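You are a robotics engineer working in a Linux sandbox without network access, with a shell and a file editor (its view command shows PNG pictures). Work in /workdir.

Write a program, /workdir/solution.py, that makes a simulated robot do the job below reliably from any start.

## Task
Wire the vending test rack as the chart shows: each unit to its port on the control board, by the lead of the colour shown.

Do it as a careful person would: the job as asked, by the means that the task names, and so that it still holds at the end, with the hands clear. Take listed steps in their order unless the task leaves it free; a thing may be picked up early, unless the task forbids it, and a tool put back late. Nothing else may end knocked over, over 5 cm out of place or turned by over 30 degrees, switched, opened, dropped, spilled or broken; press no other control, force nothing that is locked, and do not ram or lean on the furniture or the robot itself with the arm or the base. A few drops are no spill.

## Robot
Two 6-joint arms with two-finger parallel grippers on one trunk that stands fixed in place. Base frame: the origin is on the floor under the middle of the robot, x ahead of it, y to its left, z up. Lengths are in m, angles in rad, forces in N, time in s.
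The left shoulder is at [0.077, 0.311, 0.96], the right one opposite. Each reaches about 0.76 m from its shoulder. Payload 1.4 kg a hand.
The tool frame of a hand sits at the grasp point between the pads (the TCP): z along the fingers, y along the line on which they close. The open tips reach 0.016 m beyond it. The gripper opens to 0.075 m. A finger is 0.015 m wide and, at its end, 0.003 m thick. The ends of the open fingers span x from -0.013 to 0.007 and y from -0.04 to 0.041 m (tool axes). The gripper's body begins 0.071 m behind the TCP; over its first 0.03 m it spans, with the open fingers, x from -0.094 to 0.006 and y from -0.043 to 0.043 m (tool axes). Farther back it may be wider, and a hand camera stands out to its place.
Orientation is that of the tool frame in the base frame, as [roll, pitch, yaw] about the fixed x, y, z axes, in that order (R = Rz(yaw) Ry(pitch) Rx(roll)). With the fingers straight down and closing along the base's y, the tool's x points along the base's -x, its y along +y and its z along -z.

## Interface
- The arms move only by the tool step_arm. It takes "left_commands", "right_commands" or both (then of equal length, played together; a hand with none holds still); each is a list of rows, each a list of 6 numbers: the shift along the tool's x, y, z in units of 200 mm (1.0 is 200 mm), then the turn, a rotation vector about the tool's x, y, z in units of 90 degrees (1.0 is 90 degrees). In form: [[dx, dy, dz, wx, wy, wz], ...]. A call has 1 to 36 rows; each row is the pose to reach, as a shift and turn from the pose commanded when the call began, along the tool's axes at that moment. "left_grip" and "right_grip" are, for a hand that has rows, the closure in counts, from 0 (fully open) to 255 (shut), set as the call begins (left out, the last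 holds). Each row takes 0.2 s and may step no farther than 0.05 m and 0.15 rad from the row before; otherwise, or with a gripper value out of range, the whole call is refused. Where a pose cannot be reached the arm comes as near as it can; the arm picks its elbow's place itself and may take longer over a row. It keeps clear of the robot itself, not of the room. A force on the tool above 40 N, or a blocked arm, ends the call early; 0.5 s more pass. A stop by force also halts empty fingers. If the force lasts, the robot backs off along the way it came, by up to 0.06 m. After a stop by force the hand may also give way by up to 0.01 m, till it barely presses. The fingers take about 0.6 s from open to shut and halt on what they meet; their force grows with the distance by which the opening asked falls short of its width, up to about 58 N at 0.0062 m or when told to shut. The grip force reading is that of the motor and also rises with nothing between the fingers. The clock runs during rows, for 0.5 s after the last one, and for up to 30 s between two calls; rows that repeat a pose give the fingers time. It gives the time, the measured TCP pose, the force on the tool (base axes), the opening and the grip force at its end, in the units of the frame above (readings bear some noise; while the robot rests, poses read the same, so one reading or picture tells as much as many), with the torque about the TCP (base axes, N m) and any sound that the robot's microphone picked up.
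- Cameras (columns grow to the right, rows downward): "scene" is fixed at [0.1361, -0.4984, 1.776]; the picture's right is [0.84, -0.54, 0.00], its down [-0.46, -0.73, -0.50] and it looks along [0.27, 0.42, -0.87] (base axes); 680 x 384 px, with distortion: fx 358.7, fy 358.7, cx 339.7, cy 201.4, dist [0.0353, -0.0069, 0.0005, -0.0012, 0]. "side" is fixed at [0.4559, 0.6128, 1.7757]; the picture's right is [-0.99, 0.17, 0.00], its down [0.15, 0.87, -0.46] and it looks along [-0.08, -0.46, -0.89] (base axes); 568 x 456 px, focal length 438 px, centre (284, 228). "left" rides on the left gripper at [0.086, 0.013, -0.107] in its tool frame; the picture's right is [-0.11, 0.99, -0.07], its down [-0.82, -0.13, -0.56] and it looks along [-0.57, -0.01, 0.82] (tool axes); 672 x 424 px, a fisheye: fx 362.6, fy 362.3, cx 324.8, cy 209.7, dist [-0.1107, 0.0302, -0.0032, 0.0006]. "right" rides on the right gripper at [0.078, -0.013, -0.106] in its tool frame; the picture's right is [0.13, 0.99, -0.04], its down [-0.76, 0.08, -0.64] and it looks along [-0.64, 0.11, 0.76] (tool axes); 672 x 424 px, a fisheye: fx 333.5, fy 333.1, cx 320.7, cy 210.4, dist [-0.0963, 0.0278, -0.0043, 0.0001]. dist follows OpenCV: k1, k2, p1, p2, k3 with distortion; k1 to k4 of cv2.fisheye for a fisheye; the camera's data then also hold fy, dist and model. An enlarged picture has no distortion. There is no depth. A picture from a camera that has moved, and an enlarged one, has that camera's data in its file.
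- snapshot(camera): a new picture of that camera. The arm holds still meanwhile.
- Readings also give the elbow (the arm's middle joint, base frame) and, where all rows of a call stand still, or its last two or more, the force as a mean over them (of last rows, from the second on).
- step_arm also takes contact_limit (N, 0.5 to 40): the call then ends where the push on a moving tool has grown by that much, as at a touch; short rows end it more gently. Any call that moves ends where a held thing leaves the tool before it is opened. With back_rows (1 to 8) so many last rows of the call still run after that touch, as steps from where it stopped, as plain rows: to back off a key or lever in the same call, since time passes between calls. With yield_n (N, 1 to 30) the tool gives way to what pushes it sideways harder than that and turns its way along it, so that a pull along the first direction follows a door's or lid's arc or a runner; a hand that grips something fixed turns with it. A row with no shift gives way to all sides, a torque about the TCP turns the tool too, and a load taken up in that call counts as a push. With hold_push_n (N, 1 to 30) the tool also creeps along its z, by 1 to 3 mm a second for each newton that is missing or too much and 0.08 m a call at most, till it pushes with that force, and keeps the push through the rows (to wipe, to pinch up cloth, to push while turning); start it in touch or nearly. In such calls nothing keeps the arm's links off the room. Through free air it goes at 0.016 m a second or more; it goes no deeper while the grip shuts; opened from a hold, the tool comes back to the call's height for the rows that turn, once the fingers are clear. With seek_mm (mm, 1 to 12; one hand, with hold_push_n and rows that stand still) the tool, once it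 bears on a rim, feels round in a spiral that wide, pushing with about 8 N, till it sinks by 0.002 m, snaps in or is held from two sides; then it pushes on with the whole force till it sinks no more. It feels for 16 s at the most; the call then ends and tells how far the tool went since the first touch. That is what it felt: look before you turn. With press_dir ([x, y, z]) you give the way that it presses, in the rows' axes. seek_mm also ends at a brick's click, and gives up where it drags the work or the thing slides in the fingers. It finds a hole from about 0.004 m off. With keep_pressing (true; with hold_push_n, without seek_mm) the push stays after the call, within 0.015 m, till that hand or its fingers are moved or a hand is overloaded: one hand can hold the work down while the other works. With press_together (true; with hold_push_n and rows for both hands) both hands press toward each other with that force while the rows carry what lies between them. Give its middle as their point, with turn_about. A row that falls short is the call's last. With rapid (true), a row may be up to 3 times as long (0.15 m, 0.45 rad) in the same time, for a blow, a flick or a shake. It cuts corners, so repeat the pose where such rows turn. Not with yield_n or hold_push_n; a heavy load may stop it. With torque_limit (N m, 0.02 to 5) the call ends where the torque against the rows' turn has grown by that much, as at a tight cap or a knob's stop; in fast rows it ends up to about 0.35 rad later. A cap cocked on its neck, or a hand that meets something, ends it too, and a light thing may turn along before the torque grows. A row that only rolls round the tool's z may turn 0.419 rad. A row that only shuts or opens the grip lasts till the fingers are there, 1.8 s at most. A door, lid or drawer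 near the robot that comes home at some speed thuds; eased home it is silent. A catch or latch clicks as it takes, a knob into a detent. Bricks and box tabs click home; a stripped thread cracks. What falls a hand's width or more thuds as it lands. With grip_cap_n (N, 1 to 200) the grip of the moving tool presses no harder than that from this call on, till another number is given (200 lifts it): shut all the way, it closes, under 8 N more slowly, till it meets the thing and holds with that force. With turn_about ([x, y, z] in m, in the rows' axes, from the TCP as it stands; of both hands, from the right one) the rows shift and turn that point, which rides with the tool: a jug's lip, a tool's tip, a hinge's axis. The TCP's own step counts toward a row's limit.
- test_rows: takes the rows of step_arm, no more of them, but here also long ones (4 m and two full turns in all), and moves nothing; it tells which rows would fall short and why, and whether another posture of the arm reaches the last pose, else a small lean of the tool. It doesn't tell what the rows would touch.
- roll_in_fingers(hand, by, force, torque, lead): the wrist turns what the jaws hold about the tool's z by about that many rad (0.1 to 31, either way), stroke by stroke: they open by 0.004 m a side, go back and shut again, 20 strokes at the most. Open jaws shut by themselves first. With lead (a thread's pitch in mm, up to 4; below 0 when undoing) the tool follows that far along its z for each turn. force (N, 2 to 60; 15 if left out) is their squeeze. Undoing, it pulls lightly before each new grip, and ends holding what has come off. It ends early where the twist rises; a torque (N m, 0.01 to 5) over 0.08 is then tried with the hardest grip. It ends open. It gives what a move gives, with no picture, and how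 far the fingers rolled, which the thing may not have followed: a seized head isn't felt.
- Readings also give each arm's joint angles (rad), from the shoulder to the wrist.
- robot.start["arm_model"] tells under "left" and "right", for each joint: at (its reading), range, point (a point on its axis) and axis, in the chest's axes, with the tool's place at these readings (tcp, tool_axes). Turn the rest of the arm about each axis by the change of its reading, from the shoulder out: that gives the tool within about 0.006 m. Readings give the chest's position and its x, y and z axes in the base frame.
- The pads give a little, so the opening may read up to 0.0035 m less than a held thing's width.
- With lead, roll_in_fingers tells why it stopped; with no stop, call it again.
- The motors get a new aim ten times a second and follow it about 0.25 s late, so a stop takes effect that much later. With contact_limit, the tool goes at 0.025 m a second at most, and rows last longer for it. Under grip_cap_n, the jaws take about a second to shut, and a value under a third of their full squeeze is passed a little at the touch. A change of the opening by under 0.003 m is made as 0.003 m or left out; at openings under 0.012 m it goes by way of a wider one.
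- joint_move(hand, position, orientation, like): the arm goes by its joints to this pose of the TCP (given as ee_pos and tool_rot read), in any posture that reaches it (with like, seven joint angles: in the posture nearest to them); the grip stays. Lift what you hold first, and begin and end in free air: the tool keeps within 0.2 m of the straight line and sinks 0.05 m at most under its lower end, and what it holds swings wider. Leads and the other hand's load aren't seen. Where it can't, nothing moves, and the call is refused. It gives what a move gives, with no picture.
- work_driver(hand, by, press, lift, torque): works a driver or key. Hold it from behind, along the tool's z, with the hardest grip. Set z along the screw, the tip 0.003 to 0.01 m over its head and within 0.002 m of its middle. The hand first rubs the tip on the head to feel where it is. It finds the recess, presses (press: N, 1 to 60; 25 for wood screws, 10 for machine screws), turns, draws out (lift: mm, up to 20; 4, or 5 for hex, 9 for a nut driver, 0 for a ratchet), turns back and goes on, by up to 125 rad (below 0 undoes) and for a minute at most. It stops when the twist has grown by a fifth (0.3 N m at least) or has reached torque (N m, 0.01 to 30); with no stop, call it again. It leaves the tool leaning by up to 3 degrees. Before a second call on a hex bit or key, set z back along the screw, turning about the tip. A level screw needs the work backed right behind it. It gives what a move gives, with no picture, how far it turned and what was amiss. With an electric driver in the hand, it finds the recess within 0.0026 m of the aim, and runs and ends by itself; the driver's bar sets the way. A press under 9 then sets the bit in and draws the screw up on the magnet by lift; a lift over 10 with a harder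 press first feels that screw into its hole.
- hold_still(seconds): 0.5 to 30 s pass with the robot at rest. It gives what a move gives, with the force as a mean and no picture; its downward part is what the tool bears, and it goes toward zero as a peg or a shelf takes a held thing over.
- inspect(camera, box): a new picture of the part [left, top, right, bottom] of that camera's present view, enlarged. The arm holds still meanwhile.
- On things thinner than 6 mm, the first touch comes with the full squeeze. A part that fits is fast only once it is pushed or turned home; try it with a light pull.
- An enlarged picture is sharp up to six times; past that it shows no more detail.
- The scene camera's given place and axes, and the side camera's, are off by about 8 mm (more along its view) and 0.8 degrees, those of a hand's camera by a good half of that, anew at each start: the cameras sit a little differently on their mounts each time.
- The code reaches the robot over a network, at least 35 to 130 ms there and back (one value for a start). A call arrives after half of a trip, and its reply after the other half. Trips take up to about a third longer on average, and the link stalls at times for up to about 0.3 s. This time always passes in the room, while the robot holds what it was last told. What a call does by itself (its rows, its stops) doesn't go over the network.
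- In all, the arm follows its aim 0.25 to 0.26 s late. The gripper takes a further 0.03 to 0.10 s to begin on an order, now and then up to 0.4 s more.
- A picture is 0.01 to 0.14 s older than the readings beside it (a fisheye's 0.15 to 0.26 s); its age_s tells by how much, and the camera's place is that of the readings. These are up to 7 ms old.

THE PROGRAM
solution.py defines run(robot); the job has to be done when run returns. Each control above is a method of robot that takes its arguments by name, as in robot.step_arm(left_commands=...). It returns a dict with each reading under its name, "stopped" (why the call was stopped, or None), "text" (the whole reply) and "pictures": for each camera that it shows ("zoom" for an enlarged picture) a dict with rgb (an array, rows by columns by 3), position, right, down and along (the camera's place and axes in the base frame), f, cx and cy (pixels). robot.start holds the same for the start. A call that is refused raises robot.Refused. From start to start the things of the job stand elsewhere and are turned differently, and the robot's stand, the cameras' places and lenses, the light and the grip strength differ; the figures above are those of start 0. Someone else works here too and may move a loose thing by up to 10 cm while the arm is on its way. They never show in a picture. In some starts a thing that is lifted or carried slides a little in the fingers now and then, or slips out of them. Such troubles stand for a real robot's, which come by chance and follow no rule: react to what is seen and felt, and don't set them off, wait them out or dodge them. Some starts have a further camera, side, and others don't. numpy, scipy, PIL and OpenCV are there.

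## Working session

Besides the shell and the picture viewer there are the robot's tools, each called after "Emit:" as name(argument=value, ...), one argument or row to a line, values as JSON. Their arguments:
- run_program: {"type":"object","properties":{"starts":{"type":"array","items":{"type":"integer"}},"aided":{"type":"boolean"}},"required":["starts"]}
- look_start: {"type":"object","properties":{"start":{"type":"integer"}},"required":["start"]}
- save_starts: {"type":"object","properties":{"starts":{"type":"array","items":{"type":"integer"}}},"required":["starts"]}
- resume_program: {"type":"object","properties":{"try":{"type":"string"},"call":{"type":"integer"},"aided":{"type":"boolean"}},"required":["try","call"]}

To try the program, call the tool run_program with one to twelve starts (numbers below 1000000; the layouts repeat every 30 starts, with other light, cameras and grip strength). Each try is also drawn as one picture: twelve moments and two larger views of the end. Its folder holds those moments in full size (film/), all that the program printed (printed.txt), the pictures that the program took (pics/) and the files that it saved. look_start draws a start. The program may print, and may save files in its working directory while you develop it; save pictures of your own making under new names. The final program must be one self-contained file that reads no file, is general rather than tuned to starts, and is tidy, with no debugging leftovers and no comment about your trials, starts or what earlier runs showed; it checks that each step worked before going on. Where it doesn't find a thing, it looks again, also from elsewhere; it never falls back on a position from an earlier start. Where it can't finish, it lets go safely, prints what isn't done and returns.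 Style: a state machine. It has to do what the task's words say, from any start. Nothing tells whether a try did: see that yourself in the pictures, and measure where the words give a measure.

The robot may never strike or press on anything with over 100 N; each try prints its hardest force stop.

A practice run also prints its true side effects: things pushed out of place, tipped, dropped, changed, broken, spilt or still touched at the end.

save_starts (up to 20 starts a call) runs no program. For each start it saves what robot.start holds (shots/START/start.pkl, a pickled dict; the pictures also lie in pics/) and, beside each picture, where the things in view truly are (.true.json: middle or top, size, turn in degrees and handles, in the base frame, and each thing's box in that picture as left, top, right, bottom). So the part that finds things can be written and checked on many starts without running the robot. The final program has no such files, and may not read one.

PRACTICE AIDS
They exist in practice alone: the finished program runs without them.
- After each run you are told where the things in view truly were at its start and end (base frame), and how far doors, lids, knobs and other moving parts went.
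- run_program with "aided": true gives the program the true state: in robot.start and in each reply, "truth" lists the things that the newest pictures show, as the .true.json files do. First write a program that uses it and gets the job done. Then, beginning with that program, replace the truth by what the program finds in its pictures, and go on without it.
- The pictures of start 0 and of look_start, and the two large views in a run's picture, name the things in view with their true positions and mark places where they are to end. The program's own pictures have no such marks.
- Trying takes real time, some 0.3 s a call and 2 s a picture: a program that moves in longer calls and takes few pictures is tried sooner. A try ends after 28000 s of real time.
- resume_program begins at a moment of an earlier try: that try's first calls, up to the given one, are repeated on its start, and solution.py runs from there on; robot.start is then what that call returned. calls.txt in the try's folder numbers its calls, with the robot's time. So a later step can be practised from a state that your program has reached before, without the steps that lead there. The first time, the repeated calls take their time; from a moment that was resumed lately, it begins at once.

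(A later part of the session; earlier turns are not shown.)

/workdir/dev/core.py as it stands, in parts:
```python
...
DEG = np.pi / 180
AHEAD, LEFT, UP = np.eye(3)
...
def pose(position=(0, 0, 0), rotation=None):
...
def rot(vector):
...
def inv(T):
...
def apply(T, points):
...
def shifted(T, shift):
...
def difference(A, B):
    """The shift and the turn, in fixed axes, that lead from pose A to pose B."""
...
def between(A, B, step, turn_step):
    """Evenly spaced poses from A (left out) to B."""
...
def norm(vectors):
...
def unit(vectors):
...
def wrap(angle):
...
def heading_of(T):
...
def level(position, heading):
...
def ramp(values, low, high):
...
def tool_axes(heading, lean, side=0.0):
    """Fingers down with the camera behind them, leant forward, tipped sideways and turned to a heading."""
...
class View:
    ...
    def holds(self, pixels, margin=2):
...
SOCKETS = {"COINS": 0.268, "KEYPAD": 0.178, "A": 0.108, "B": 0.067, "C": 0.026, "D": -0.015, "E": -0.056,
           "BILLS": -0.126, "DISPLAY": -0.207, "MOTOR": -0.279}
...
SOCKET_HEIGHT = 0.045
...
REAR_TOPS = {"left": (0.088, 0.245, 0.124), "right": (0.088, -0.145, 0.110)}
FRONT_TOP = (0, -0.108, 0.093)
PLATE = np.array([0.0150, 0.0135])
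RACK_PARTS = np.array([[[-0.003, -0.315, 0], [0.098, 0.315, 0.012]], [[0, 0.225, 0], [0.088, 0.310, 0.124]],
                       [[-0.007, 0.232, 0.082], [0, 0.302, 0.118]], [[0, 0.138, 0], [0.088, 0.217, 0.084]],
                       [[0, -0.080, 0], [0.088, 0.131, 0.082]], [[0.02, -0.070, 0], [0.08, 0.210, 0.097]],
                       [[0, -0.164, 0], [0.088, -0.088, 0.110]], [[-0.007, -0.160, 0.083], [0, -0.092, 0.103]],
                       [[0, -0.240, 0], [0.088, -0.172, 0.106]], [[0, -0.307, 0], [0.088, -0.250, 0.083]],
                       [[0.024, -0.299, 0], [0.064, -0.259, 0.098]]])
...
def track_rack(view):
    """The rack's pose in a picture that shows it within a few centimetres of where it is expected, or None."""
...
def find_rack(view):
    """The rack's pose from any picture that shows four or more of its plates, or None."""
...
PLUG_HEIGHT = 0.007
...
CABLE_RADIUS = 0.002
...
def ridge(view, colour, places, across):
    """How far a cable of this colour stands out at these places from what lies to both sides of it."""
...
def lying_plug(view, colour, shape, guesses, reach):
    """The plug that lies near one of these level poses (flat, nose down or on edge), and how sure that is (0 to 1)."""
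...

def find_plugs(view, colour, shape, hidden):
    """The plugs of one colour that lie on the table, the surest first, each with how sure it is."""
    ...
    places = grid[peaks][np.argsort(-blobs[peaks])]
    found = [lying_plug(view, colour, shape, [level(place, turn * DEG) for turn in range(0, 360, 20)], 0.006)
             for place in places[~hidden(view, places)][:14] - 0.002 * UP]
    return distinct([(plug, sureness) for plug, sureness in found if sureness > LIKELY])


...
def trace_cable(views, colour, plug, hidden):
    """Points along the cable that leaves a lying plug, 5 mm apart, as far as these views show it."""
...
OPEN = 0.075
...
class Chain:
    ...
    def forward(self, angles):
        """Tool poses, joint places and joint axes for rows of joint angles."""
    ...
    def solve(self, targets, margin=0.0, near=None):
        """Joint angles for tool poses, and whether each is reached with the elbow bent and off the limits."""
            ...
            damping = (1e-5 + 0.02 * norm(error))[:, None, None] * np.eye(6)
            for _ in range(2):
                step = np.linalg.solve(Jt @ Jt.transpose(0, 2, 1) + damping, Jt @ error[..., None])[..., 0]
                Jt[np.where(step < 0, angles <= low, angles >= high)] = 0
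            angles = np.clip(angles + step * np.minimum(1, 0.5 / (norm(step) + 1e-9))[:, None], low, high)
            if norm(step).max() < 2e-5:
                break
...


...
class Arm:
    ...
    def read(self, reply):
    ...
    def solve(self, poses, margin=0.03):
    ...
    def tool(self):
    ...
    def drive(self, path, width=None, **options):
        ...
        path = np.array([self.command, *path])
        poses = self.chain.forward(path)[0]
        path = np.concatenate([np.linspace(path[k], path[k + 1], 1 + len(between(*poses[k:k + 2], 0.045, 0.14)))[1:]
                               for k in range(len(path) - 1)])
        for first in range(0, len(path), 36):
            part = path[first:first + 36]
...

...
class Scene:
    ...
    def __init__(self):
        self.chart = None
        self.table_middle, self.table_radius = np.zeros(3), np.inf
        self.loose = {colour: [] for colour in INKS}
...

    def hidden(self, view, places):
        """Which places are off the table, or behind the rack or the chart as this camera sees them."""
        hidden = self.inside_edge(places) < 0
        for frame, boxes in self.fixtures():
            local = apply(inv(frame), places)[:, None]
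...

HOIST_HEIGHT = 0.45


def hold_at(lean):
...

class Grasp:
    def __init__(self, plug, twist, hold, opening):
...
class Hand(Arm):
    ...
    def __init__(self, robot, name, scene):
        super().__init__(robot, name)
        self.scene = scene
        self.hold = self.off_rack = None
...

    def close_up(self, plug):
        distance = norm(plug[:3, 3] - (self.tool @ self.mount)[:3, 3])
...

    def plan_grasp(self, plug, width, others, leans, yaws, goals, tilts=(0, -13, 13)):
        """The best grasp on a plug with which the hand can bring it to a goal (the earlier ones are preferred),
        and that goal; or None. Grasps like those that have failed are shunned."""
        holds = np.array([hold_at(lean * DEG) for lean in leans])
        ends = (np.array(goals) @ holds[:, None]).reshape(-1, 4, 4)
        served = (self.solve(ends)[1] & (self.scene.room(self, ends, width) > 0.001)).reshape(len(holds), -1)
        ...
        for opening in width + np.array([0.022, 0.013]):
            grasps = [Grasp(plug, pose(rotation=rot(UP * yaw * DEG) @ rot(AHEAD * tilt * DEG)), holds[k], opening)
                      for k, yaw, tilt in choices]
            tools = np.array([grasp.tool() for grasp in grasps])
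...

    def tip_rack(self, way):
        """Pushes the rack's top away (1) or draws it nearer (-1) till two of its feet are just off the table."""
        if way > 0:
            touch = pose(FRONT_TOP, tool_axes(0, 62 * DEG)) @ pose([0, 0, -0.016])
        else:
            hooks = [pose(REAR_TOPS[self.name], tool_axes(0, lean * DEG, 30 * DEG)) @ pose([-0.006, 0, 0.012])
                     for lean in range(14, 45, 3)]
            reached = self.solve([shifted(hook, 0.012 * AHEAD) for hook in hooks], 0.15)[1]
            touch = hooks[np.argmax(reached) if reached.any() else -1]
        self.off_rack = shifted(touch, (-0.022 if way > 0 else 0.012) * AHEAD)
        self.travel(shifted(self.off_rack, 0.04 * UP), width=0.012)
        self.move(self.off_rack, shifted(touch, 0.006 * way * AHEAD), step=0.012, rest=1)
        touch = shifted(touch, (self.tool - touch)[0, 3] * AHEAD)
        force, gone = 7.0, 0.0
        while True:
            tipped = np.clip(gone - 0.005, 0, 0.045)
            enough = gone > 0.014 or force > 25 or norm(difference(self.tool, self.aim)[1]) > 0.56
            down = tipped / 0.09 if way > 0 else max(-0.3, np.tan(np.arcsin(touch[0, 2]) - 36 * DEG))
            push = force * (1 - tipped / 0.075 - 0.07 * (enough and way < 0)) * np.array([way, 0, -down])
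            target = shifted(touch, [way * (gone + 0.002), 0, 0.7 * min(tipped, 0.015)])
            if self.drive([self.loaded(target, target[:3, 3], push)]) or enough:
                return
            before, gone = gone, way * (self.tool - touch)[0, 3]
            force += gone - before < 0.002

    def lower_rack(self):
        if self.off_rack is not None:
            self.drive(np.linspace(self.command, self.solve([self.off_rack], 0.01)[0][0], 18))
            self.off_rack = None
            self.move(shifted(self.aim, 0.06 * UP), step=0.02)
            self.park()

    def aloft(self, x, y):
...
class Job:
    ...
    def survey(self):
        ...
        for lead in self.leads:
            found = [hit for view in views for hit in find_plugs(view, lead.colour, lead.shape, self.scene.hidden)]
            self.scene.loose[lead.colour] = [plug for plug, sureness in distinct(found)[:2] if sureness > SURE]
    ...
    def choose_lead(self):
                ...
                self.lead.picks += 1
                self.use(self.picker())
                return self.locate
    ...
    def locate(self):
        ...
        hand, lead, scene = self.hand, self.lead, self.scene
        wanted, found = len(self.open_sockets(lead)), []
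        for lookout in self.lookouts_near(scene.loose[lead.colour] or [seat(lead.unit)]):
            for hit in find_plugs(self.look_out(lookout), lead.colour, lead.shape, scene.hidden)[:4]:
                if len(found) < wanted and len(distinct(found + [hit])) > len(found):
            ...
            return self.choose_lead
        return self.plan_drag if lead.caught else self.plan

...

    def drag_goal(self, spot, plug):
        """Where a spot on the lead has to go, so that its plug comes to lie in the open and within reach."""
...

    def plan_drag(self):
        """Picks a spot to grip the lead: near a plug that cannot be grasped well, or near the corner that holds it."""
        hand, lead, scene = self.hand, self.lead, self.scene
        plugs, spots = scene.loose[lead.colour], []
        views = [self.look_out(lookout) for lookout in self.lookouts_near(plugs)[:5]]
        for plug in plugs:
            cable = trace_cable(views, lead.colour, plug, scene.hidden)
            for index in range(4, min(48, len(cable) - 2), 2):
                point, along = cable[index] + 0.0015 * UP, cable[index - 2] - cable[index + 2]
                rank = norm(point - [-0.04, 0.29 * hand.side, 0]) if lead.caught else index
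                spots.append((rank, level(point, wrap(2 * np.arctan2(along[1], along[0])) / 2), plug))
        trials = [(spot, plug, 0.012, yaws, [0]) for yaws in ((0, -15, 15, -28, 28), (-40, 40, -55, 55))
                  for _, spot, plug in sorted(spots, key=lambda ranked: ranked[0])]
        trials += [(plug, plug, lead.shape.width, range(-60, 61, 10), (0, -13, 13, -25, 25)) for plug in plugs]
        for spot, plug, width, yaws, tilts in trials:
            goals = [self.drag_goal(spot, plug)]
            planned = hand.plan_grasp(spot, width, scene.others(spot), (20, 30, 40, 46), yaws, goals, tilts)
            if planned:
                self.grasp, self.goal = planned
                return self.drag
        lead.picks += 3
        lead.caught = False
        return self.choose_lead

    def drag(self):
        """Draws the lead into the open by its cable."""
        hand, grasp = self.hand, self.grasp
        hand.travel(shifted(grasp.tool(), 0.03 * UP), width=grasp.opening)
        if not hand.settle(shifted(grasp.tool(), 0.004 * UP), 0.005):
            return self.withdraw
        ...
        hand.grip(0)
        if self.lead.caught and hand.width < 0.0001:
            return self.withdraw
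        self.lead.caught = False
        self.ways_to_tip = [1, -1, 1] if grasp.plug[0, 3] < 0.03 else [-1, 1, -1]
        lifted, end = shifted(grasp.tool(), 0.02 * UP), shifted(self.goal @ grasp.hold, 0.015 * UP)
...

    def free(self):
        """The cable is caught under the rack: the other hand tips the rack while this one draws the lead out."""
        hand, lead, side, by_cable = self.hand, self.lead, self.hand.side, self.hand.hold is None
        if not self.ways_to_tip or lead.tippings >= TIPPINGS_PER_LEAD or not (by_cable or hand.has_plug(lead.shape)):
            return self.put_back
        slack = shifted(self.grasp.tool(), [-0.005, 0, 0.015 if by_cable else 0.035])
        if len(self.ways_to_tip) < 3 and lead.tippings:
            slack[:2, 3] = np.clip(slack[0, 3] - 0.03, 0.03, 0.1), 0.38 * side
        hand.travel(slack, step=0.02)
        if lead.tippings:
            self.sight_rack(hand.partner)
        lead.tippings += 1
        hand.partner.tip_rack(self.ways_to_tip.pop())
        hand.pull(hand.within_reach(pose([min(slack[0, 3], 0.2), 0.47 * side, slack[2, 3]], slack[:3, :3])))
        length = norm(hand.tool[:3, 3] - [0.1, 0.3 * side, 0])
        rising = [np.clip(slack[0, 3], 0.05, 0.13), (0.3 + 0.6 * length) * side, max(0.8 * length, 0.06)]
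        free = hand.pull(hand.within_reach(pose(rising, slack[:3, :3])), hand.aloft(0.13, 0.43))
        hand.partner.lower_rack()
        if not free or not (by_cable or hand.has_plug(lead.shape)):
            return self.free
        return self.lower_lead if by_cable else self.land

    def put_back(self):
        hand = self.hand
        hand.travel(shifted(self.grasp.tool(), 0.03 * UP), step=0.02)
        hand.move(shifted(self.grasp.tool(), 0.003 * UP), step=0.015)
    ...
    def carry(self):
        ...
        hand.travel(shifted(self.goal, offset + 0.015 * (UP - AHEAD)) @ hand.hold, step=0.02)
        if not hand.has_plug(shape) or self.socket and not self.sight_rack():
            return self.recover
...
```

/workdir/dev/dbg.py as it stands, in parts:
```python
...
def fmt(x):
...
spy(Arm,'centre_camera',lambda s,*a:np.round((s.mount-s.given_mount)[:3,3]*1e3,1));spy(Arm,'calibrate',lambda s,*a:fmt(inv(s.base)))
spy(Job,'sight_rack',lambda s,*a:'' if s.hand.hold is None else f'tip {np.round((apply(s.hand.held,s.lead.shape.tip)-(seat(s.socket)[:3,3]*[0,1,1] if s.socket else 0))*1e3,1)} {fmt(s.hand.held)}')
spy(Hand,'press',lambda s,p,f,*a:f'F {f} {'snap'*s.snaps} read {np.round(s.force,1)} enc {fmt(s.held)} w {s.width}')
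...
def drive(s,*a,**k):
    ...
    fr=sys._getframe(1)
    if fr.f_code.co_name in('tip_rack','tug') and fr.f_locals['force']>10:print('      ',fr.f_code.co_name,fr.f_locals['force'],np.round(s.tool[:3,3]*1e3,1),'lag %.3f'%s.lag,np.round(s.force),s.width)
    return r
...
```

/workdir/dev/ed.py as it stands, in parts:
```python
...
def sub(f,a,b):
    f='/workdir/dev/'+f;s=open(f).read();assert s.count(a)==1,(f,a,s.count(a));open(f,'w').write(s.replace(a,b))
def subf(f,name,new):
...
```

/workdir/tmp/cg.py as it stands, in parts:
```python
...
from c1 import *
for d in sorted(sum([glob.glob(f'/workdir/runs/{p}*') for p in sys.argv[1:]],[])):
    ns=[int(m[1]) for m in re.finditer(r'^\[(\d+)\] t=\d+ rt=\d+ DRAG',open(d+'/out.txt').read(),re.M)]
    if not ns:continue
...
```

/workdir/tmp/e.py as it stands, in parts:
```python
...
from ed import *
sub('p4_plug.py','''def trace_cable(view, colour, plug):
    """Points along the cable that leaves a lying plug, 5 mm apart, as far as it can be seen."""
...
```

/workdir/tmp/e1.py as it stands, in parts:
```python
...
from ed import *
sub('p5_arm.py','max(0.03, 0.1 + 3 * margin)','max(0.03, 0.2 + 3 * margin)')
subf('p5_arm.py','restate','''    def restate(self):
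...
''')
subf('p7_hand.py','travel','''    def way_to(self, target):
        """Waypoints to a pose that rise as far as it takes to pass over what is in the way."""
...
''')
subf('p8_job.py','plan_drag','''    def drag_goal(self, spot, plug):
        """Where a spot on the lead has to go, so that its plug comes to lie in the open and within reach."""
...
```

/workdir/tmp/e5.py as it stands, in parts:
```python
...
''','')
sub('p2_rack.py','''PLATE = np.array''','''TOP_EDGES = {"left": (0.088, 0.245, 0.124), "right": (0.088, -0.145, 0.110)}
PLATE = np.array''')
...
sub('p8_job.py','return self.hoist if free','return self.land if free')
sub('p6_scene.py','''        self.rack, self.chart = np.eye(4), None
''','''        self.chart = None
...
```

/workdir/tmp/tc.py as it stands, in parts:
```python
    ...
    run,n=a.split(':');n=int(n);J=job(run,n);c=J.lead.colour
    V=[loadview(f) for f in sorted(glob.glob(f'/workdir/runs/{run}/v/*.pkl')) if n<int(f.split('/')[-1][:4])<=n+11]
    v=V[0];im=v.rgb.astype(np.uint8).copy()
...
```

View /workdir/tmp/m.png

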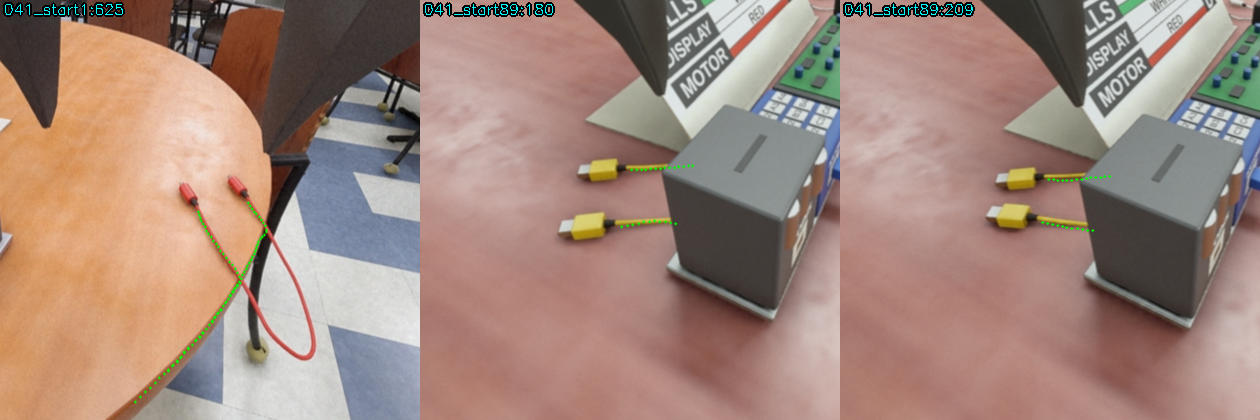

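```bash
cd /workdir
cat > tmp/tc2.py <<'E'
import sys,re; sys.path.insert(0,'/workdir/tmp')
from c1 import *
for d in sorted(sum([glob.glob(f'/workdir/runs/{p}*') for p in sys.argv[1:]],[])):
  run=d[14:];seen=set()
  for m in re.finditer(r'^\[(\d+)\] t=\d+ rt=\d+ PLAN_DRAG',open(d+'/out.txt').read(),re.M):
    n=int(m[1]);J=job(run,n);c=J.lead.colour
    if (c,J.lead.caught) in seen:continue
    seen.add((c,J.lead.caught))
    V=[loadview(f) for f in sorted(glob.glob(f'/workdir/runs/{run}/v/*.pkl')) if n<int(f.split('/')[-1][:4])<=n+10];o=f'{run}:{n}{c[0]}'
    for p in J.scene.loose[c]:
        C=trace_cable(V,c,p,J.scene.hidden)
        if len(C)>2:
            A=np.cross(UP,unit(np.gradient(C,axis=0)))
            o+=' '+''.join('0123456789#'[int(np.clip(x*10,0,10))] for x in np.max([ridge(w,c,C,A) for w in V],0))
    print(re.sub('#{4,}',lambda m:f'({len(m[0])})',o))
E
python3 tmp/tc2.py 039 040 041
```

```text
039_start33:220y (51) (51)
039_start34:189y (51)
039_start40:312w 0(18)001(4)0(24) (36)
039_start40:493r 00(24)6666667766666666665655544 00004(6)7544433333333444440456666777666666666556
039_start41:304w (23) (22)6
039_start43:183y (51) (51)
039_start43:523r 3(25) 7(34)
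039_start45:294w (51) (51)
040_start62:201y (51) (51)
040_start62:405r 0(50) 3(50)
040_start66:349w (19)410(22)
040_start68:192y (38) (18)
040_start68:299y (38) (12)
040_start68:394w (30)8 (13)
040_start68:605r (27)500232221232323334545555 9(13)
040_start79:201y (51) (51)
040_start79:417r (51) (51)
040_start86:213y (8) (14)
040_start89:190y (14) (11)
040_start89:229w (51) (19)8(31)
040_start89:382r (21) (31)
041_start1:318w (34) (9)4
041_start1:395w (32) (10)
041_start1:625r (14)9(5)6434333333333444545555555546543 (5)9(4)90111111122222209223333333343344454545555
041_start36:188y 4568898887788898997754333345544679999#9(12) 258(19)99#9##9#9##865545522234467899
041_start36:325w ### (19)6#90(21)
041_start38:183y (38) (18)7
041_start38:376w (30)6 (15)
041_start38:488w 0(32) (12)
041_start38:680r (24) 8(11)
041_start50:389r (24)510056666566529(12) (42)
041_start59:188y (10) (9)
041_start59:444r ##788##99#99(8)34989877887889982(14) 6(28)82(20)
041_start66:189y (51) (51)
041_start66:355w 0(17)6201(22)
041_start68:186y (38) (18)
041_start68:403w (43) (12)
041_start68:582r 06(24)2877777788988788787766656 006(7)9#6443223333344445430#0867778888877887878
041_start83:292w (44)7(6) 6(27)5(22)
041_start83:422r (41)8004(6) (30)303(18)
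041_start89:180y (14) (11)
041_start89:246w (51) (19)9(31)
041_start89:367r (17)9##9 (30)
```

```bash
cd /workdir && cat > tmp/e2.py <<'E'
import sys; sys.path.insert(0,'/workdir/dev')
from ed import *
import re
# --- tracing
subf('p4_plug.py','trace_cable','''def trace_cable(views, colour, plug, scene):
    """Points along the cable that leaves a lying plug, 5 mm apart, as far as these views show it. They may cross
    the table's rim, but not follow it."""
    paths = apply(plug, [[[-0.027, 0, 0]]]) * [1, 1, 0] + CABLE_RADIUS * UP
    headings, scores = np.array([heading_of(plug) + np.pi]), np.zeros(1)
    turns = np.arange(-30, 31, 6) * DEG
    best, best_score = paths[0], 0.0
    for _ in range(50):
        tried = (headings[:, None] + turns).ravel()
        ahead = np.stack([np.cos(tried), np.sin(tried), 0 * tried], 1)
        places = np.repeat(paths[:, -1], len(turns), 0) + 0.005 * ahead
        shown = np.max([np.clip(ridge(view, colour, places, np.cross(UP, ahead)), 0, 4) * ~scene.hidden(view, places)
                        for view in views], 0)
        inside, before = scene.inside_edge(places), scene.inside_edge(places - 0.005 * ahead)
        shown *= (inside > -0.04) & ((np.abs(inside) > 0.012) | (np.abs(inside - before) > 0.002))
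        totals = (scores[:, None] - 1.5 * turns ** 2).ravel() + np.tanh(1.2 * shown) + 0.05 * shown - 0.35
        order = np.argsort(-totals)
        order = order[np.sort(np.unique(np.c_[places / 0.001, tried / 0.1][order].round(), True, axis=0)[1])[:40]]
        paths = np.concatenate([paths[order // len(turns)], places[order, None]], 1)
        headings, scores = tried[order], totals[order]
        if scores[0] > best_score:
            best, best_score = paths[0], scores[0]
        elif scores[0] < best_score - 2.5:
            break
    return best
''')
sub('p4_plug.py','def find_plugs(view, colour, shape, hidden):','def find_plugs(view, colour, shape, scene):')
sub('p4_plug.py','''    found = [lying_plug(view, colour, shape, [level(place, turn * DEG) for turn in range(0, 360, 20)], 0.006)
             for place in places[~hidden(view, places)][:14] - 0.002 * UP]''','''    found = [lying_plug(view, colour, shape, [level(place, turn * DEG) for turn in range(0, 360, 20)], 0.006)
             for place in places[scene.on_bare_table(places) & ~scene.hidden(view, places)][:14] - 0.002 * UP]''')
sub('p6_scene.py','''    def hidden(self, view, places):
        """Which places are off the table, or behind the rack or the chart as this camera sees them."""
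        hidden = self.inside_edge(places) < 0
''','''    def on_bare_table(self, places):
        return (self.inside_edge(places) > 0) & (box_distance(places, np.eye(4), RACK_PARTS) > 0.004)

    def hidden(self, view, places):
        """Which places are behind the rack or the chart as this camera sees them."""
        hidden = np.zeros(len(places), bool)
''')
sub('p6_scene.py','np.zeros(3), np.inf','np.zeros(3), 1.0')
# --- arm
sub('p5_arm.py','''        poses = self.chain.forward(path)[0]
        path = np.concatenate([np.linspace(path[k], path[k + 1], 1 + len(between(*poses[k:k + 2], 0.045, 0.14)))[1:]
                               for k in range(len(path) - 1)])
        for first in range(0, len(path), 36):''','''        for _ in range(2):
            poses = self.chain.forward(path)[0]
            counts = [len(between(A, B, 0.045, 0.14)) for A, B in zip(poses, poses[1:])]
            path = np.vstack([path[0], *[np.linspace(a, b, n + 1)[1:] for a, b, n in zip(path, path[1:], counts)]])
        for first in range(1, len(path), 36):''')
s=open('dev/p5_arm.py').read();s=re.sub(r'    def anchor\(.*?\n\n','',s,flags=re.S);open('dev/p5_arm.py','w').write(s)
# --- hand
sub('p7_hand.py','''    def close_up(self, plug):''','''    def sight_rack(self):
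        """Places the hand against the rack anew. As the rack may have slid, all else is shifted alike in its frame."""
        rack = track_rack(self.look(np.array([0, np.clip(self.tool[1, 3], -0.22, 0.21), SOCKET_HEIGHT]), 0.75))
        if rack is None:
            rack = find_rack(self.picture([0, -0.2], 1.0))
        if rack is None:
            return False
        assumed, seen = self.tool[:3, 3], apply(inv(rack), self.tool[:3, 3])
        change = level([*seen[:2], assumed[2]], -heading_of(rack)) @ pose(-assumed)
        self.scene.carry_over(change)
        self.partner.base = change @ self.partner.base
        self.base = shifted(change @ self.base, (seen - assumed)[2] * UP)
        return True

    def overlook_rack(self):
        for sight in OVERVIEWS:
            self.travel(self.mirrored(*sight), width=OPEN, rest=1)
            if self.sight_rack():
                return True
        return False

    def close_up(self, plug):''')
sub('p7_hand.py','HOIST_HEIGHT = 0.45\n','HOIST_HEIGHT = 0.45\nOVERVIEWS = ((-0.07, 0.16, 0.2, 0, 22), (-0.09, 0.05, 0.16, -10, 35), (-0.12, 0.24, 0.24, -20, 25))\n')
subf('p7_hand.py','tip_rack','''    def tip_rack(self, way):
        """Pushes the rack up and away under its lip (1), or draws it nearer by its top's rear edge (-1), till two
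        of its feet are just off the table."""
        if way > 0:
            touch = pose(UNDER_LIP, tool_axes(0, 56 * DEG)) @ pose([0, 0, -0.016])
            upward, rise = 0.9, 1.1
        else:
            hooks = [pose(REAR_TOPS[self.name], tool_axes(0, lean * DEG, 30 * DEG)) @ pose([-0.006, 0, 0.012])
                     for lean in range(14, 45, 3)]
            reached = self.solve([shifted(hook, 0.012 * AHEAD) for hook in hooks], 0.12)[1]
            touch = hooks[np.argmax(reached) if reached.any() else -1]
            upward, rise = min(0.3, np.tan(36 * DEG - np.arcsin(touch[0, 2]))), 0.7
        self.off_rack = shifted(touch, (-0.022 if way > 0 else 0.012) * AHEAD)
        self.travel(shifted(self.off_rack, 0.04 * UP), width=0.012)
        self.move(self.off_rack, step=0.012)
        self.move(shifted(touch, 0.005 * way * AHEAD), step=0.012, rest=1)
        touch = shifted(touch, (self.tool - touch)[0, 3] * AHEAD)
        force, gone = 6.0, 0.0
        while True:
            tipped = np.clip(gone - 0.0004 * force, 0, 0.045)
            enough = tipped > 0.011 or force > 25 or norm(difference(self.tool, self.aim)[1]) > 0.56
            push = force * (1 - tipped / 0.075 - 0.05 * enough) * np.array([way, 0, upward])
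            target = shifted(touch, [way * (gone + 0.002), 0, rise * min(tipped, 0.015)])
            if self.drive([self.loaded(target, target[:3, 3], push)]) or enough:
                return
            before, gone = gone, way * (self.tool - touch)[0, 3]
            force += gone - before < 0.002
''')
sub('p7_hand.py','''        self.move(self.off_rack, step=0.012)
        self.move(shifted(touch, 0.005 * way * AHEAD), step=0.012, rest=1)''','''        self.move(self.off_rack, shifted(touch, 0.005 * way * AHEAD), step=0.012, rest=1)''')
sub('p7_hand.py','''            self.move(shifted(self.aim, 0.06 * UP), step=0.02)
            self.park()''','''            self.move(shifted(self.aim, 0.06 * UP), step=0.02)
            self.overlook_rack()
            self.park()''')
sub('p2_rack.py','FRONT_TOP = (0, -0.108, 0.093)','UNDER_LIP = (0, -0.106, 0.070)')
# --- job
s=open('dev/p8_job.py').read()
s=re.sub(r'    def picker\(.*?\n\n','',s,flags=re.S);s=re.sub(r'    def sight_rack\(.*?\n\n','',s,flags=re.S)
s=s.replace('self.sight_rack()','hand.sight_rack()').replace('self.use(self.picker())','self.use(self.own_hand())')
s=re.sub(r'    def lower_lead\(.*?\n\n','',s,flags=re.S)
s=s.replace('self.scene.hidden','self.scene').replace('scene.hidden','scene')
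open('dev/p8_job.py','w').write(s)
sub('p8_job.py','''        wanted, found = len(self.open_sockets(lead)), []
''','''        wanted, found = len(self.open_sockets(lead)), []
        hand.overlook_rack()
''')
subf('p8_job.py','plan','''    def stages(self, plug, socket, reverse=False):
        """Poses before the rack, the best first, in which to lay a plug down for a better grasp."""
        side, lead = self.hand.side, self.lead
        y = SOCKETS[socket] if in_front(plug) else side * (0.245 if socket == lead.port else 0.315)
        outward = np.sign(lead.span) * (1 if socket == lead.unit else -1)
        unwound = wrap(heading_of(plug) - outward) + outward
        heading = wrap(unwound / 2 + np.pi) if reverse else side * 0.25 * (not in_front(plug))
        return [level([-0.07, y + short, PLUG_HEIGHT], heading) for short in (0, 0.07 * side)]

    def adopt(self, hand, plug, width, leans, yaws, goals, tilts=(0, -13, 13)):
        """Takes up the best of these grasps as the next one. False if none will do."""
        planned = hand.plan_grasp(plug, width, leans, yaws, goals, tilts)
        if planned:
            self.grasp, self.goal = planned
            self.use(hand)
        return bool(planned)

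    def plan(self):
        """Picks the plug to take next and where it goes: to a socket if it can, else to a better place."""
        hand, width, pairs = self.hand, self.lead.shape.width, self.pairs()
        leans, yaws = (30, 20, 40, 10, 47, 0, -10), np.array([0, -12, 12, -24, 24, -35, 35, -45, 45])
        gathered = all(in_front(plug) for plug, _ in pairs)
        for plug, self.socket in pairs:
            inserter, stages = self.inserter(self.socket), self.stages(plug, self.socket)
            in_turn = gathered or inserter is hand and plug is pairs[0][0]
            if in_turn and self.adopt(inserter, plug, width, (40, 43, 37), yaws[:5], [seat(self.socket)]):
                return self.pick
            self.socket = None
            staged = norm((plug - stages[0])[:2, 3]) < 0.025 and abs(heading_of(plug)) < 25 * DEG
            if not staged and self.adopt(hand, plug, width, leans, yaws, stages):
                return self.pick
        for plug, socket in pairs:
            if self.adopt(hand, plug, width, leans, yaws + 180, self.stages(plug, socket, reverse=True)):
                return self.pick
        return self.plan_drag
''')
subf('p8_job.py','drag_goal','''    def drag_goals(self, spot, plug):
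        """Where a spot on the cable has to go, so that its plug comes to lie in the open and within reach."""
        hand, (x, y), heading = self.hand, spot[:2, 3], heading_of(spot)
        if in_front(plug):
            place = [x - 0.1 - plug[0, 3], y - 0.02 * hand.side, 0.012]
        else:
            nearer = max(0.06, hand.stretch(plug[:3, 3]) - 0.57)
            place = [max(0.02, x - nearer), hand.side * np.clip(abs(y), 0.4, 0.44), 0.012]
        return [level(place, heading - turn) for turn in (np.clip(heading_of(plug) / 2, -0.4, 0.4), heading / 2)]
''')
subf('p8_job.py','plan_drag','''    def plan_drag(self):
        """Picks a spot to grip the cable: near a plug that cannot be grasped, or near the corner that holds it."""
        hand, lead, scene = self.hand, self.lead, self.scene
        plugs, spots = scene.loose[lead.colour], []
        views = [self.look_out(lookout) for lookout in self.lookouts_near(plugs)[:5]]
        for plug in plugs:
            cable = trace_cable(views, lead.colour, plug, scene)
            for index in range(4, min(48, len(cable) - 2), 2):
                along = cable[index - 2] - cable[index + 2]
                spot = level(cable[index] + 0.0015 * UP, wrap(2 * np.arctan2(along[1], along[0])) / 2)
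                distance = norm(cable[index] - [-0.04, 0.29 * hand.side, 0]) if lead.caught else 0.005 * index
                spots.append((distance + 0.03 * len(hand.failed_near(spot)), spot, plug))
        spots.sort(key=lambda ranked: ranked[0])
        for yaws, (_, spot, plug) in itertools.product(((0, -15, 15, -28, 28), (-40, 40, -55, 55)), spots):
            if self.adopt(hand, spot, 0.012, (20, 30, 40, 46), yaws, self.drag_goals(spot, plug), tilts=[0]):
                return self.drag
        return self.plan_askew

    def plan_askew(self):
        """As a last resort, allows a grasp that is far from square to the plug."""
        lead, self.socket = self.lead, None
        lead.picks += 2
        lead.caught = False
        for plug, socket in self.pairs() if lead.picks < PICKS_PER_LEAD else []:
            if self.adopt(self.hand, plug, lead.shape.width, (30, 38, 42, 46), range(-60, 61, 10),
                          self.stages(plug, socket), tilts=(0, -13, 13, -25, 25)):
                return self.pick
        return self.choose_lead
''')
sub('p8_job.py','''        if self.lead.caught and hand.width < 0.0001:
            return self.withdraw
        self.lead.caught = False
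''','''        if hand.width > 0:
            self.lead.caught = False
        else:
            hand.failed_grasps.append(grasp.tool())
''')
subf('p8_job.py','free','''    def free(self):
        """The cable is caught under the rack: the other hand tips the rack while this one draws the lead out."""
        hand, lead, side, by_cable = self.hand, self.lead, self.hand.side, self.hand.hold is None
        if not self.ways_to_tip or lead.tippings >= TIPPINGS_PER_LEAD or not (by_cable or hand.has_plug(lead.shape)):
            return self.put_back
        way = self.ways_to_tip.pop()
        slack = shifted(self.grasp.tool(), [-0.005, 0, 0.015 if by_cable else 0.035])
        if len(self.ways_to_tip) < 2 and lead.tippings:
            slack[:2, 3] = 0.1 if by_cable and way < 0 else np.clip(slack[0, 3] - 0.03, 0.03, 0.1), 0.38 * side
            hand.pull(*hand.way_to(hand.within_reach(slack)))
        else:
            hand.travel(slack, step=0.02)
        lead.tippings += 1
        hand.partner.tip_rack(way)
        hand.pull(hand.within_reach(pose([min(slack[0, 3], 0.2), 0.47 * side, slack[2, 3]], slack[:3, :3])))
        length = max(norm(hand.tool[:3, 3] - [0.1, 0.3 * side, 0]), 0.17 * by_cable)
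        rising = [np.clip(slack[0, 3], 0.05, 0.13), (0.3 + 0.6 * length) * side, max(0.8 * length, 0.06)]
        free = hand.pull(hand.within_reach(pose(rising, slack[:3, :3])))
        free = free and (by_cable or hand.pull(hand.aloft(0.13, 0.43)) and hand.has_plug(lead.shape))
        hand.partner.lower_rack()
        if not free:
            return self.free
        lead.caught = False
        return self.set_aside if by_cable else self.land
''')
sub('p7_hand.py','def plan_grasp(self, plug, width, others, leans, yaws, goals, tilts=(0, -13, 13)):','def plan_grasp(self, plug, width, leans, yaws, goals, tilts):')
sub('p7_hand.py','''        holds = np.array([hold_at(lean * DEG) for lean in leans])
''','''        holds, others = np.array([hold_at(lean * DEG) for lean in leans]), self.scene.others(plug)
''')
sub('p7_hand.py','''            grasps = [Grasp(plug, pose(rotation=rot(UP * yaw * DEG) @ rot(AHEAD * tilt * DEG)), holds[k], opening)
                      for k, yaw, tilt in choices]''','''            grasps = [Grasp(plug, twisted(yaw * DEG, tilt * DEG), holds[k], opening) for k, yaw, tilt in choices]''')
sub('p7_hand.py','''class Grasp:''','''def twisted(yaw, tilt):
    """The offset of a grasp that is askew to its plug. The jaws will turn the plug, so they take it deeper."""
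    return pose(rotation=rot(UP * yaw) @ rot(AHEAD * tilt)) @ pose(0.005 * ramp(abs(np.sin(yaw)), 0.45, 0.75) * AHEAD)


class Grasp:''')
sub('dbg.py',"spy(Job,'sight_rack',lambda s,*a:'' if s.hand.hold is None else f'tip {np.round((apply(s.hand.held,s.lead.shape.tip)-(seat(s.socket)[:3,3]*[0,1,1] if s.socket else 0))*1e3,1)} {fmt(s.hand.held)}')",
 "spy(Hand,'sight_rack',lambda s,*a:'W '+fmt(inv(s.base)) if s.hold is None else fmt(s.held))")
sub('dbg.py',"fr.f_locals['force']>10","fr.f_locals['force']>8")
E
python3 tmp/e2.py && sh dev/build.sh && awk 'length>120' dev/core.py; grep -n "def find_table" -A30 dev/p3_chart.py | grep -n "inf\|return"; cat > solution.py <<'E'
import sys,time
sys.path.insert(0,'/workdir/dev')
import exp9
def run(robot): exp9.run(robot,slice(2,5))
E
python3 tmp/tc.py 041_start1:625 041_start68:582 039_start40:493 2>&1 | tail -3 | cut -c1-100; sed -i 's/J.scene.hidden/J.scene/' tmp/tc.py tmp/tc2.py;  python3 tmp/tc2.py 041_start1 041_start68 039_start40 041_start36 041_start59
```

```text
16:96-    return best[:2], best[2]
    shown = np.max([np.clip(ridge(view, colour, places, np.cross(UP, ahead)), 0, 4) * ~scene.hidden(
                                                                                       ^^^^^^^^^^^^
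AttributeError: 'function' object has no attribute 'hidden'
039_start40:312w 0(18) (36)
039_start40:493r 00(33) 00004(21)040000(19)
041_start1:318w (34) (9)4
041_start1:395w (32) (10)
041_start1:625r (32) (5)9(20)8
041_start36:188y 4568898987788898997754333345544679999#9(12) 258(22)9##9#9##865545522234467899
041_start36:325w ### (19)6(24)
041_start59:188y (10) (9)
041_start59:444r ##788##9##99(39) 6(50)
041_start68:186y (38) (18)
041_start68:403w (43) (12)
041_start68:582r 06(33) 006(24)
```

```bash
cd /workdir && cat solution.py && cat dev/exp9.py && cat dev/stub_full.py && cat dev/dbg.py && wc -l dev/p*.py dev/core.py && ls runs | tail -15
```

```text
import sys,time
sys.path.insert(0,'/workdir/dev')
import exp9
def run(robot): exp9.run(robot,slice(2,5))
from dbg import *
import dbg
def rk(robot): r=robot.rack; return r and (r['centre'],r['yaw'],r.get('tilt'))
def peek(s,tag):
    s.robot.snapshot(camera='scene');s.look([.05,s.tool[1,3],.1],.9);print('   RACK',tag,rk(s.robot))
_l=Hand.lower_rack
def lower(s):
    peek(s,'up');_l(s)
Hand.lower_rack=lower
def run(robot,which=slice(2,4)):
    sys.stdout=open('out.txt','w',1)
    job=Job(Proxy(robot));loop(job,job.calibrate,lambda j,s:s.__name__=='choose_lead');print('   RACK',rk(job.hand.robot))
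    for lead in job.leads:lead.picks=99
    for lead in job.leads[which]:
        lead.picks=PICKS_PER_LEAD-7;last=[]
        loop(job,job.choose_lead,lambda j,s:last.append(s.__name__) or s.__name__ in('land','finish','carry'))
        if last[-1]=='land':
            print('FREED',lead.colour);h=job.hand;h.look([.12,h.side*.4,0],.8)
            h.move(h.within_reach(level([.14,h.side*.42,.012],0)@hold_at(35*DEG)),step=.025);h.let_go(.05*UP)
        lead.picks=99
    save(job,job.choose_lead)
import sys,time
sys.path.insert(0,'/workdir/dev')
import dbg,core
core.PICKS_PER_LEAD=10
def run(robot):
    t=time.time(); dbg.run(robot,lambda job,state:time.time()-t>3000)
from harness import *
import core,functools,traceback
from core import *
from exp import true_rack,true_plugs
def fmt(x):
    if isinstance(x,np.ndarray) and x.shape==(4,4): return show(x)
    if isinstance(x,(tuple,list)): return '('+', '.join(map(fmt,x))+')'
    if isinstance(x,(float,np.floating)): return '%.2f'%x
    if isinstance(x,Grasp): return f'twist {show(x.twist)[10:]} hold {show(x.hold)} open {x.opening:.3f} plug {show(x.plug)}'
    return str(x)
def spy(cls,name,extra=lambda s,*a:''):
    f=getattr(cls,name)
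    @functools.wraps(f)
    def g(s,*a,**k):
        r=f(s,*a,**k);print('     ',name,fmt(r),extra(s,*a));return r
    setattr(cls,name,g)
spy(Hand,'confirm');spy(Hand,'plan_grasp');spy(Hand,'in_socket');spy(Hand,'measure_hold',lambda s,*a:f'w {s.width} {fmt(s.hold)}')
spy(Arm,'centre_camera',lambda s,*a:np.round((s.mount-s.given_mount)[:3,3]*1e3,1));spy(Arm,'calibrate',lambda s,*a:fmt(inv(s.base)))
spy(Hand,'sight_rack',lambda s,*a:'W '+fmt(inv(s.base)) if s.hold is None else fmt(s.held))
spy(Hand,'press',lambda s,p,f,*a:f'F {f} {'snap'*s.snaps} read {np.round(s.force,1)} enc {fmt(s.held)} w {s.width}')
_d=Arm.drive
def drive(s,*a,**k):
    r=_d(s,*a,**k)
    if r or s.robot.last.get('heard'): print('      !!',s.name,r,s.robot.last.get('heard'),fmt(s.tool),np.round(s.force,1))
    fr=sys._getframe(1)
    if fr.f_code.co_name in('tip_rack','tug') and fr.f_locals['force']>8:print('      ',fr.f_code.co_name,fr.f_locals['force'],np.round(s.tool[:3,3]*1e3,1),'lag %.3f'%s.lag,np.round(s.force),s.width)
    return r
spy(Hand,'pull',lambda s,*a:np.round(s.tool[:3,3]*1e3));spy(Arm,'settle',lambda s,T,w:np.round((s.tool-T)[:3,3]*1e3,1))
Arm.drive=drive
def save(job,state):
    os.makedirs('st',exist_ok=True);robot=job.hands[0].robot
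    for h in job.hands:h.robot=None
    pickle.dump((job,state.__name__),open(f'st/{robot.n:04d}.pkl','wb'))
    for h in job.hands:h.robot=robot
def loop(job,state,stop=lambda job,state:False):
    robot=job.hands[0].robot;t0=time.time();last=-1
    while state and not stop(job,state):
        tr=''
        if robot.rack and job.lead: tr=fmt(true_plugs(robot.truth,job.lead.colour,true_rack([robot.rack])))
        print(f'[{robot.n}] t={robot.clock:.0f} rt={time.time()-t0:.0f}',state.__name__.upper(),job.lead and job.lead.colour,job.socket,tr if state.__name__ in('plan','enter','choose_lead','check','drag','put_back') else '')
        if robot.n!=last: save(job,state)
        last=robot.n
        try: state=state()
        except Exception: traceback.print_exc(file=sys.stdout);break
    print('END',sorted(job.scene.filled),len(job.scene.filled))
def run(robot,stop=lambda job,state:False):
    sys.stdout=open('out.txt','w',1)
    job=Job(Proxy(robot));loop(job,job.calibrate,stop)
def patch(job):
    if not hasattr(job,'latched'):
        job.latched=set(job.scene.filled);job.repushes=dict.fromkeys(SOCKETS,0)
        for h in job.hands:h.snaps=0;h.failed_grasps=[]
    for h in job.hands:h.__dict__.setdefault('off_rack',None);h.__dict__.setdefault('command_known',True)
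    job.hands[1].partner,job.hands[0].partner=job.hands
    for l in job.leads:l.__dict__.setdefault('tippings',0);l.__dict__.setdefault('caught',False)
    return job
def restore(robot,run,n):
    sys.stdout=open('out.txt','w',1)
    job,name=pickle.load(open(f'/workdir/runs/{run}/st/{n:04d}.pkl','rb'));robot=Proxy(robot,n)
    for h in job.hands:h.robot=robot
    return patch(job),getattr(job,name,None)
   174 dev/p1_geom.py
   147 dev/p2_rack.py
    98 dev/p3_chart.py
   244 dev/p4_plug.py
   266 dev/p5_arm.py
    82 dev/p6_scene.py
   226 dev/p7_hand.py
   499 dev/p8_job.py
  1736 dev/core.py
  3472 total
040_start86
040_start87
040_start89
041_start1
041_start30
041_start36
041_start38
041_start50
041_start59
041_start66
041_start68
041_start80
041_start83
041_start86
041_start89
```

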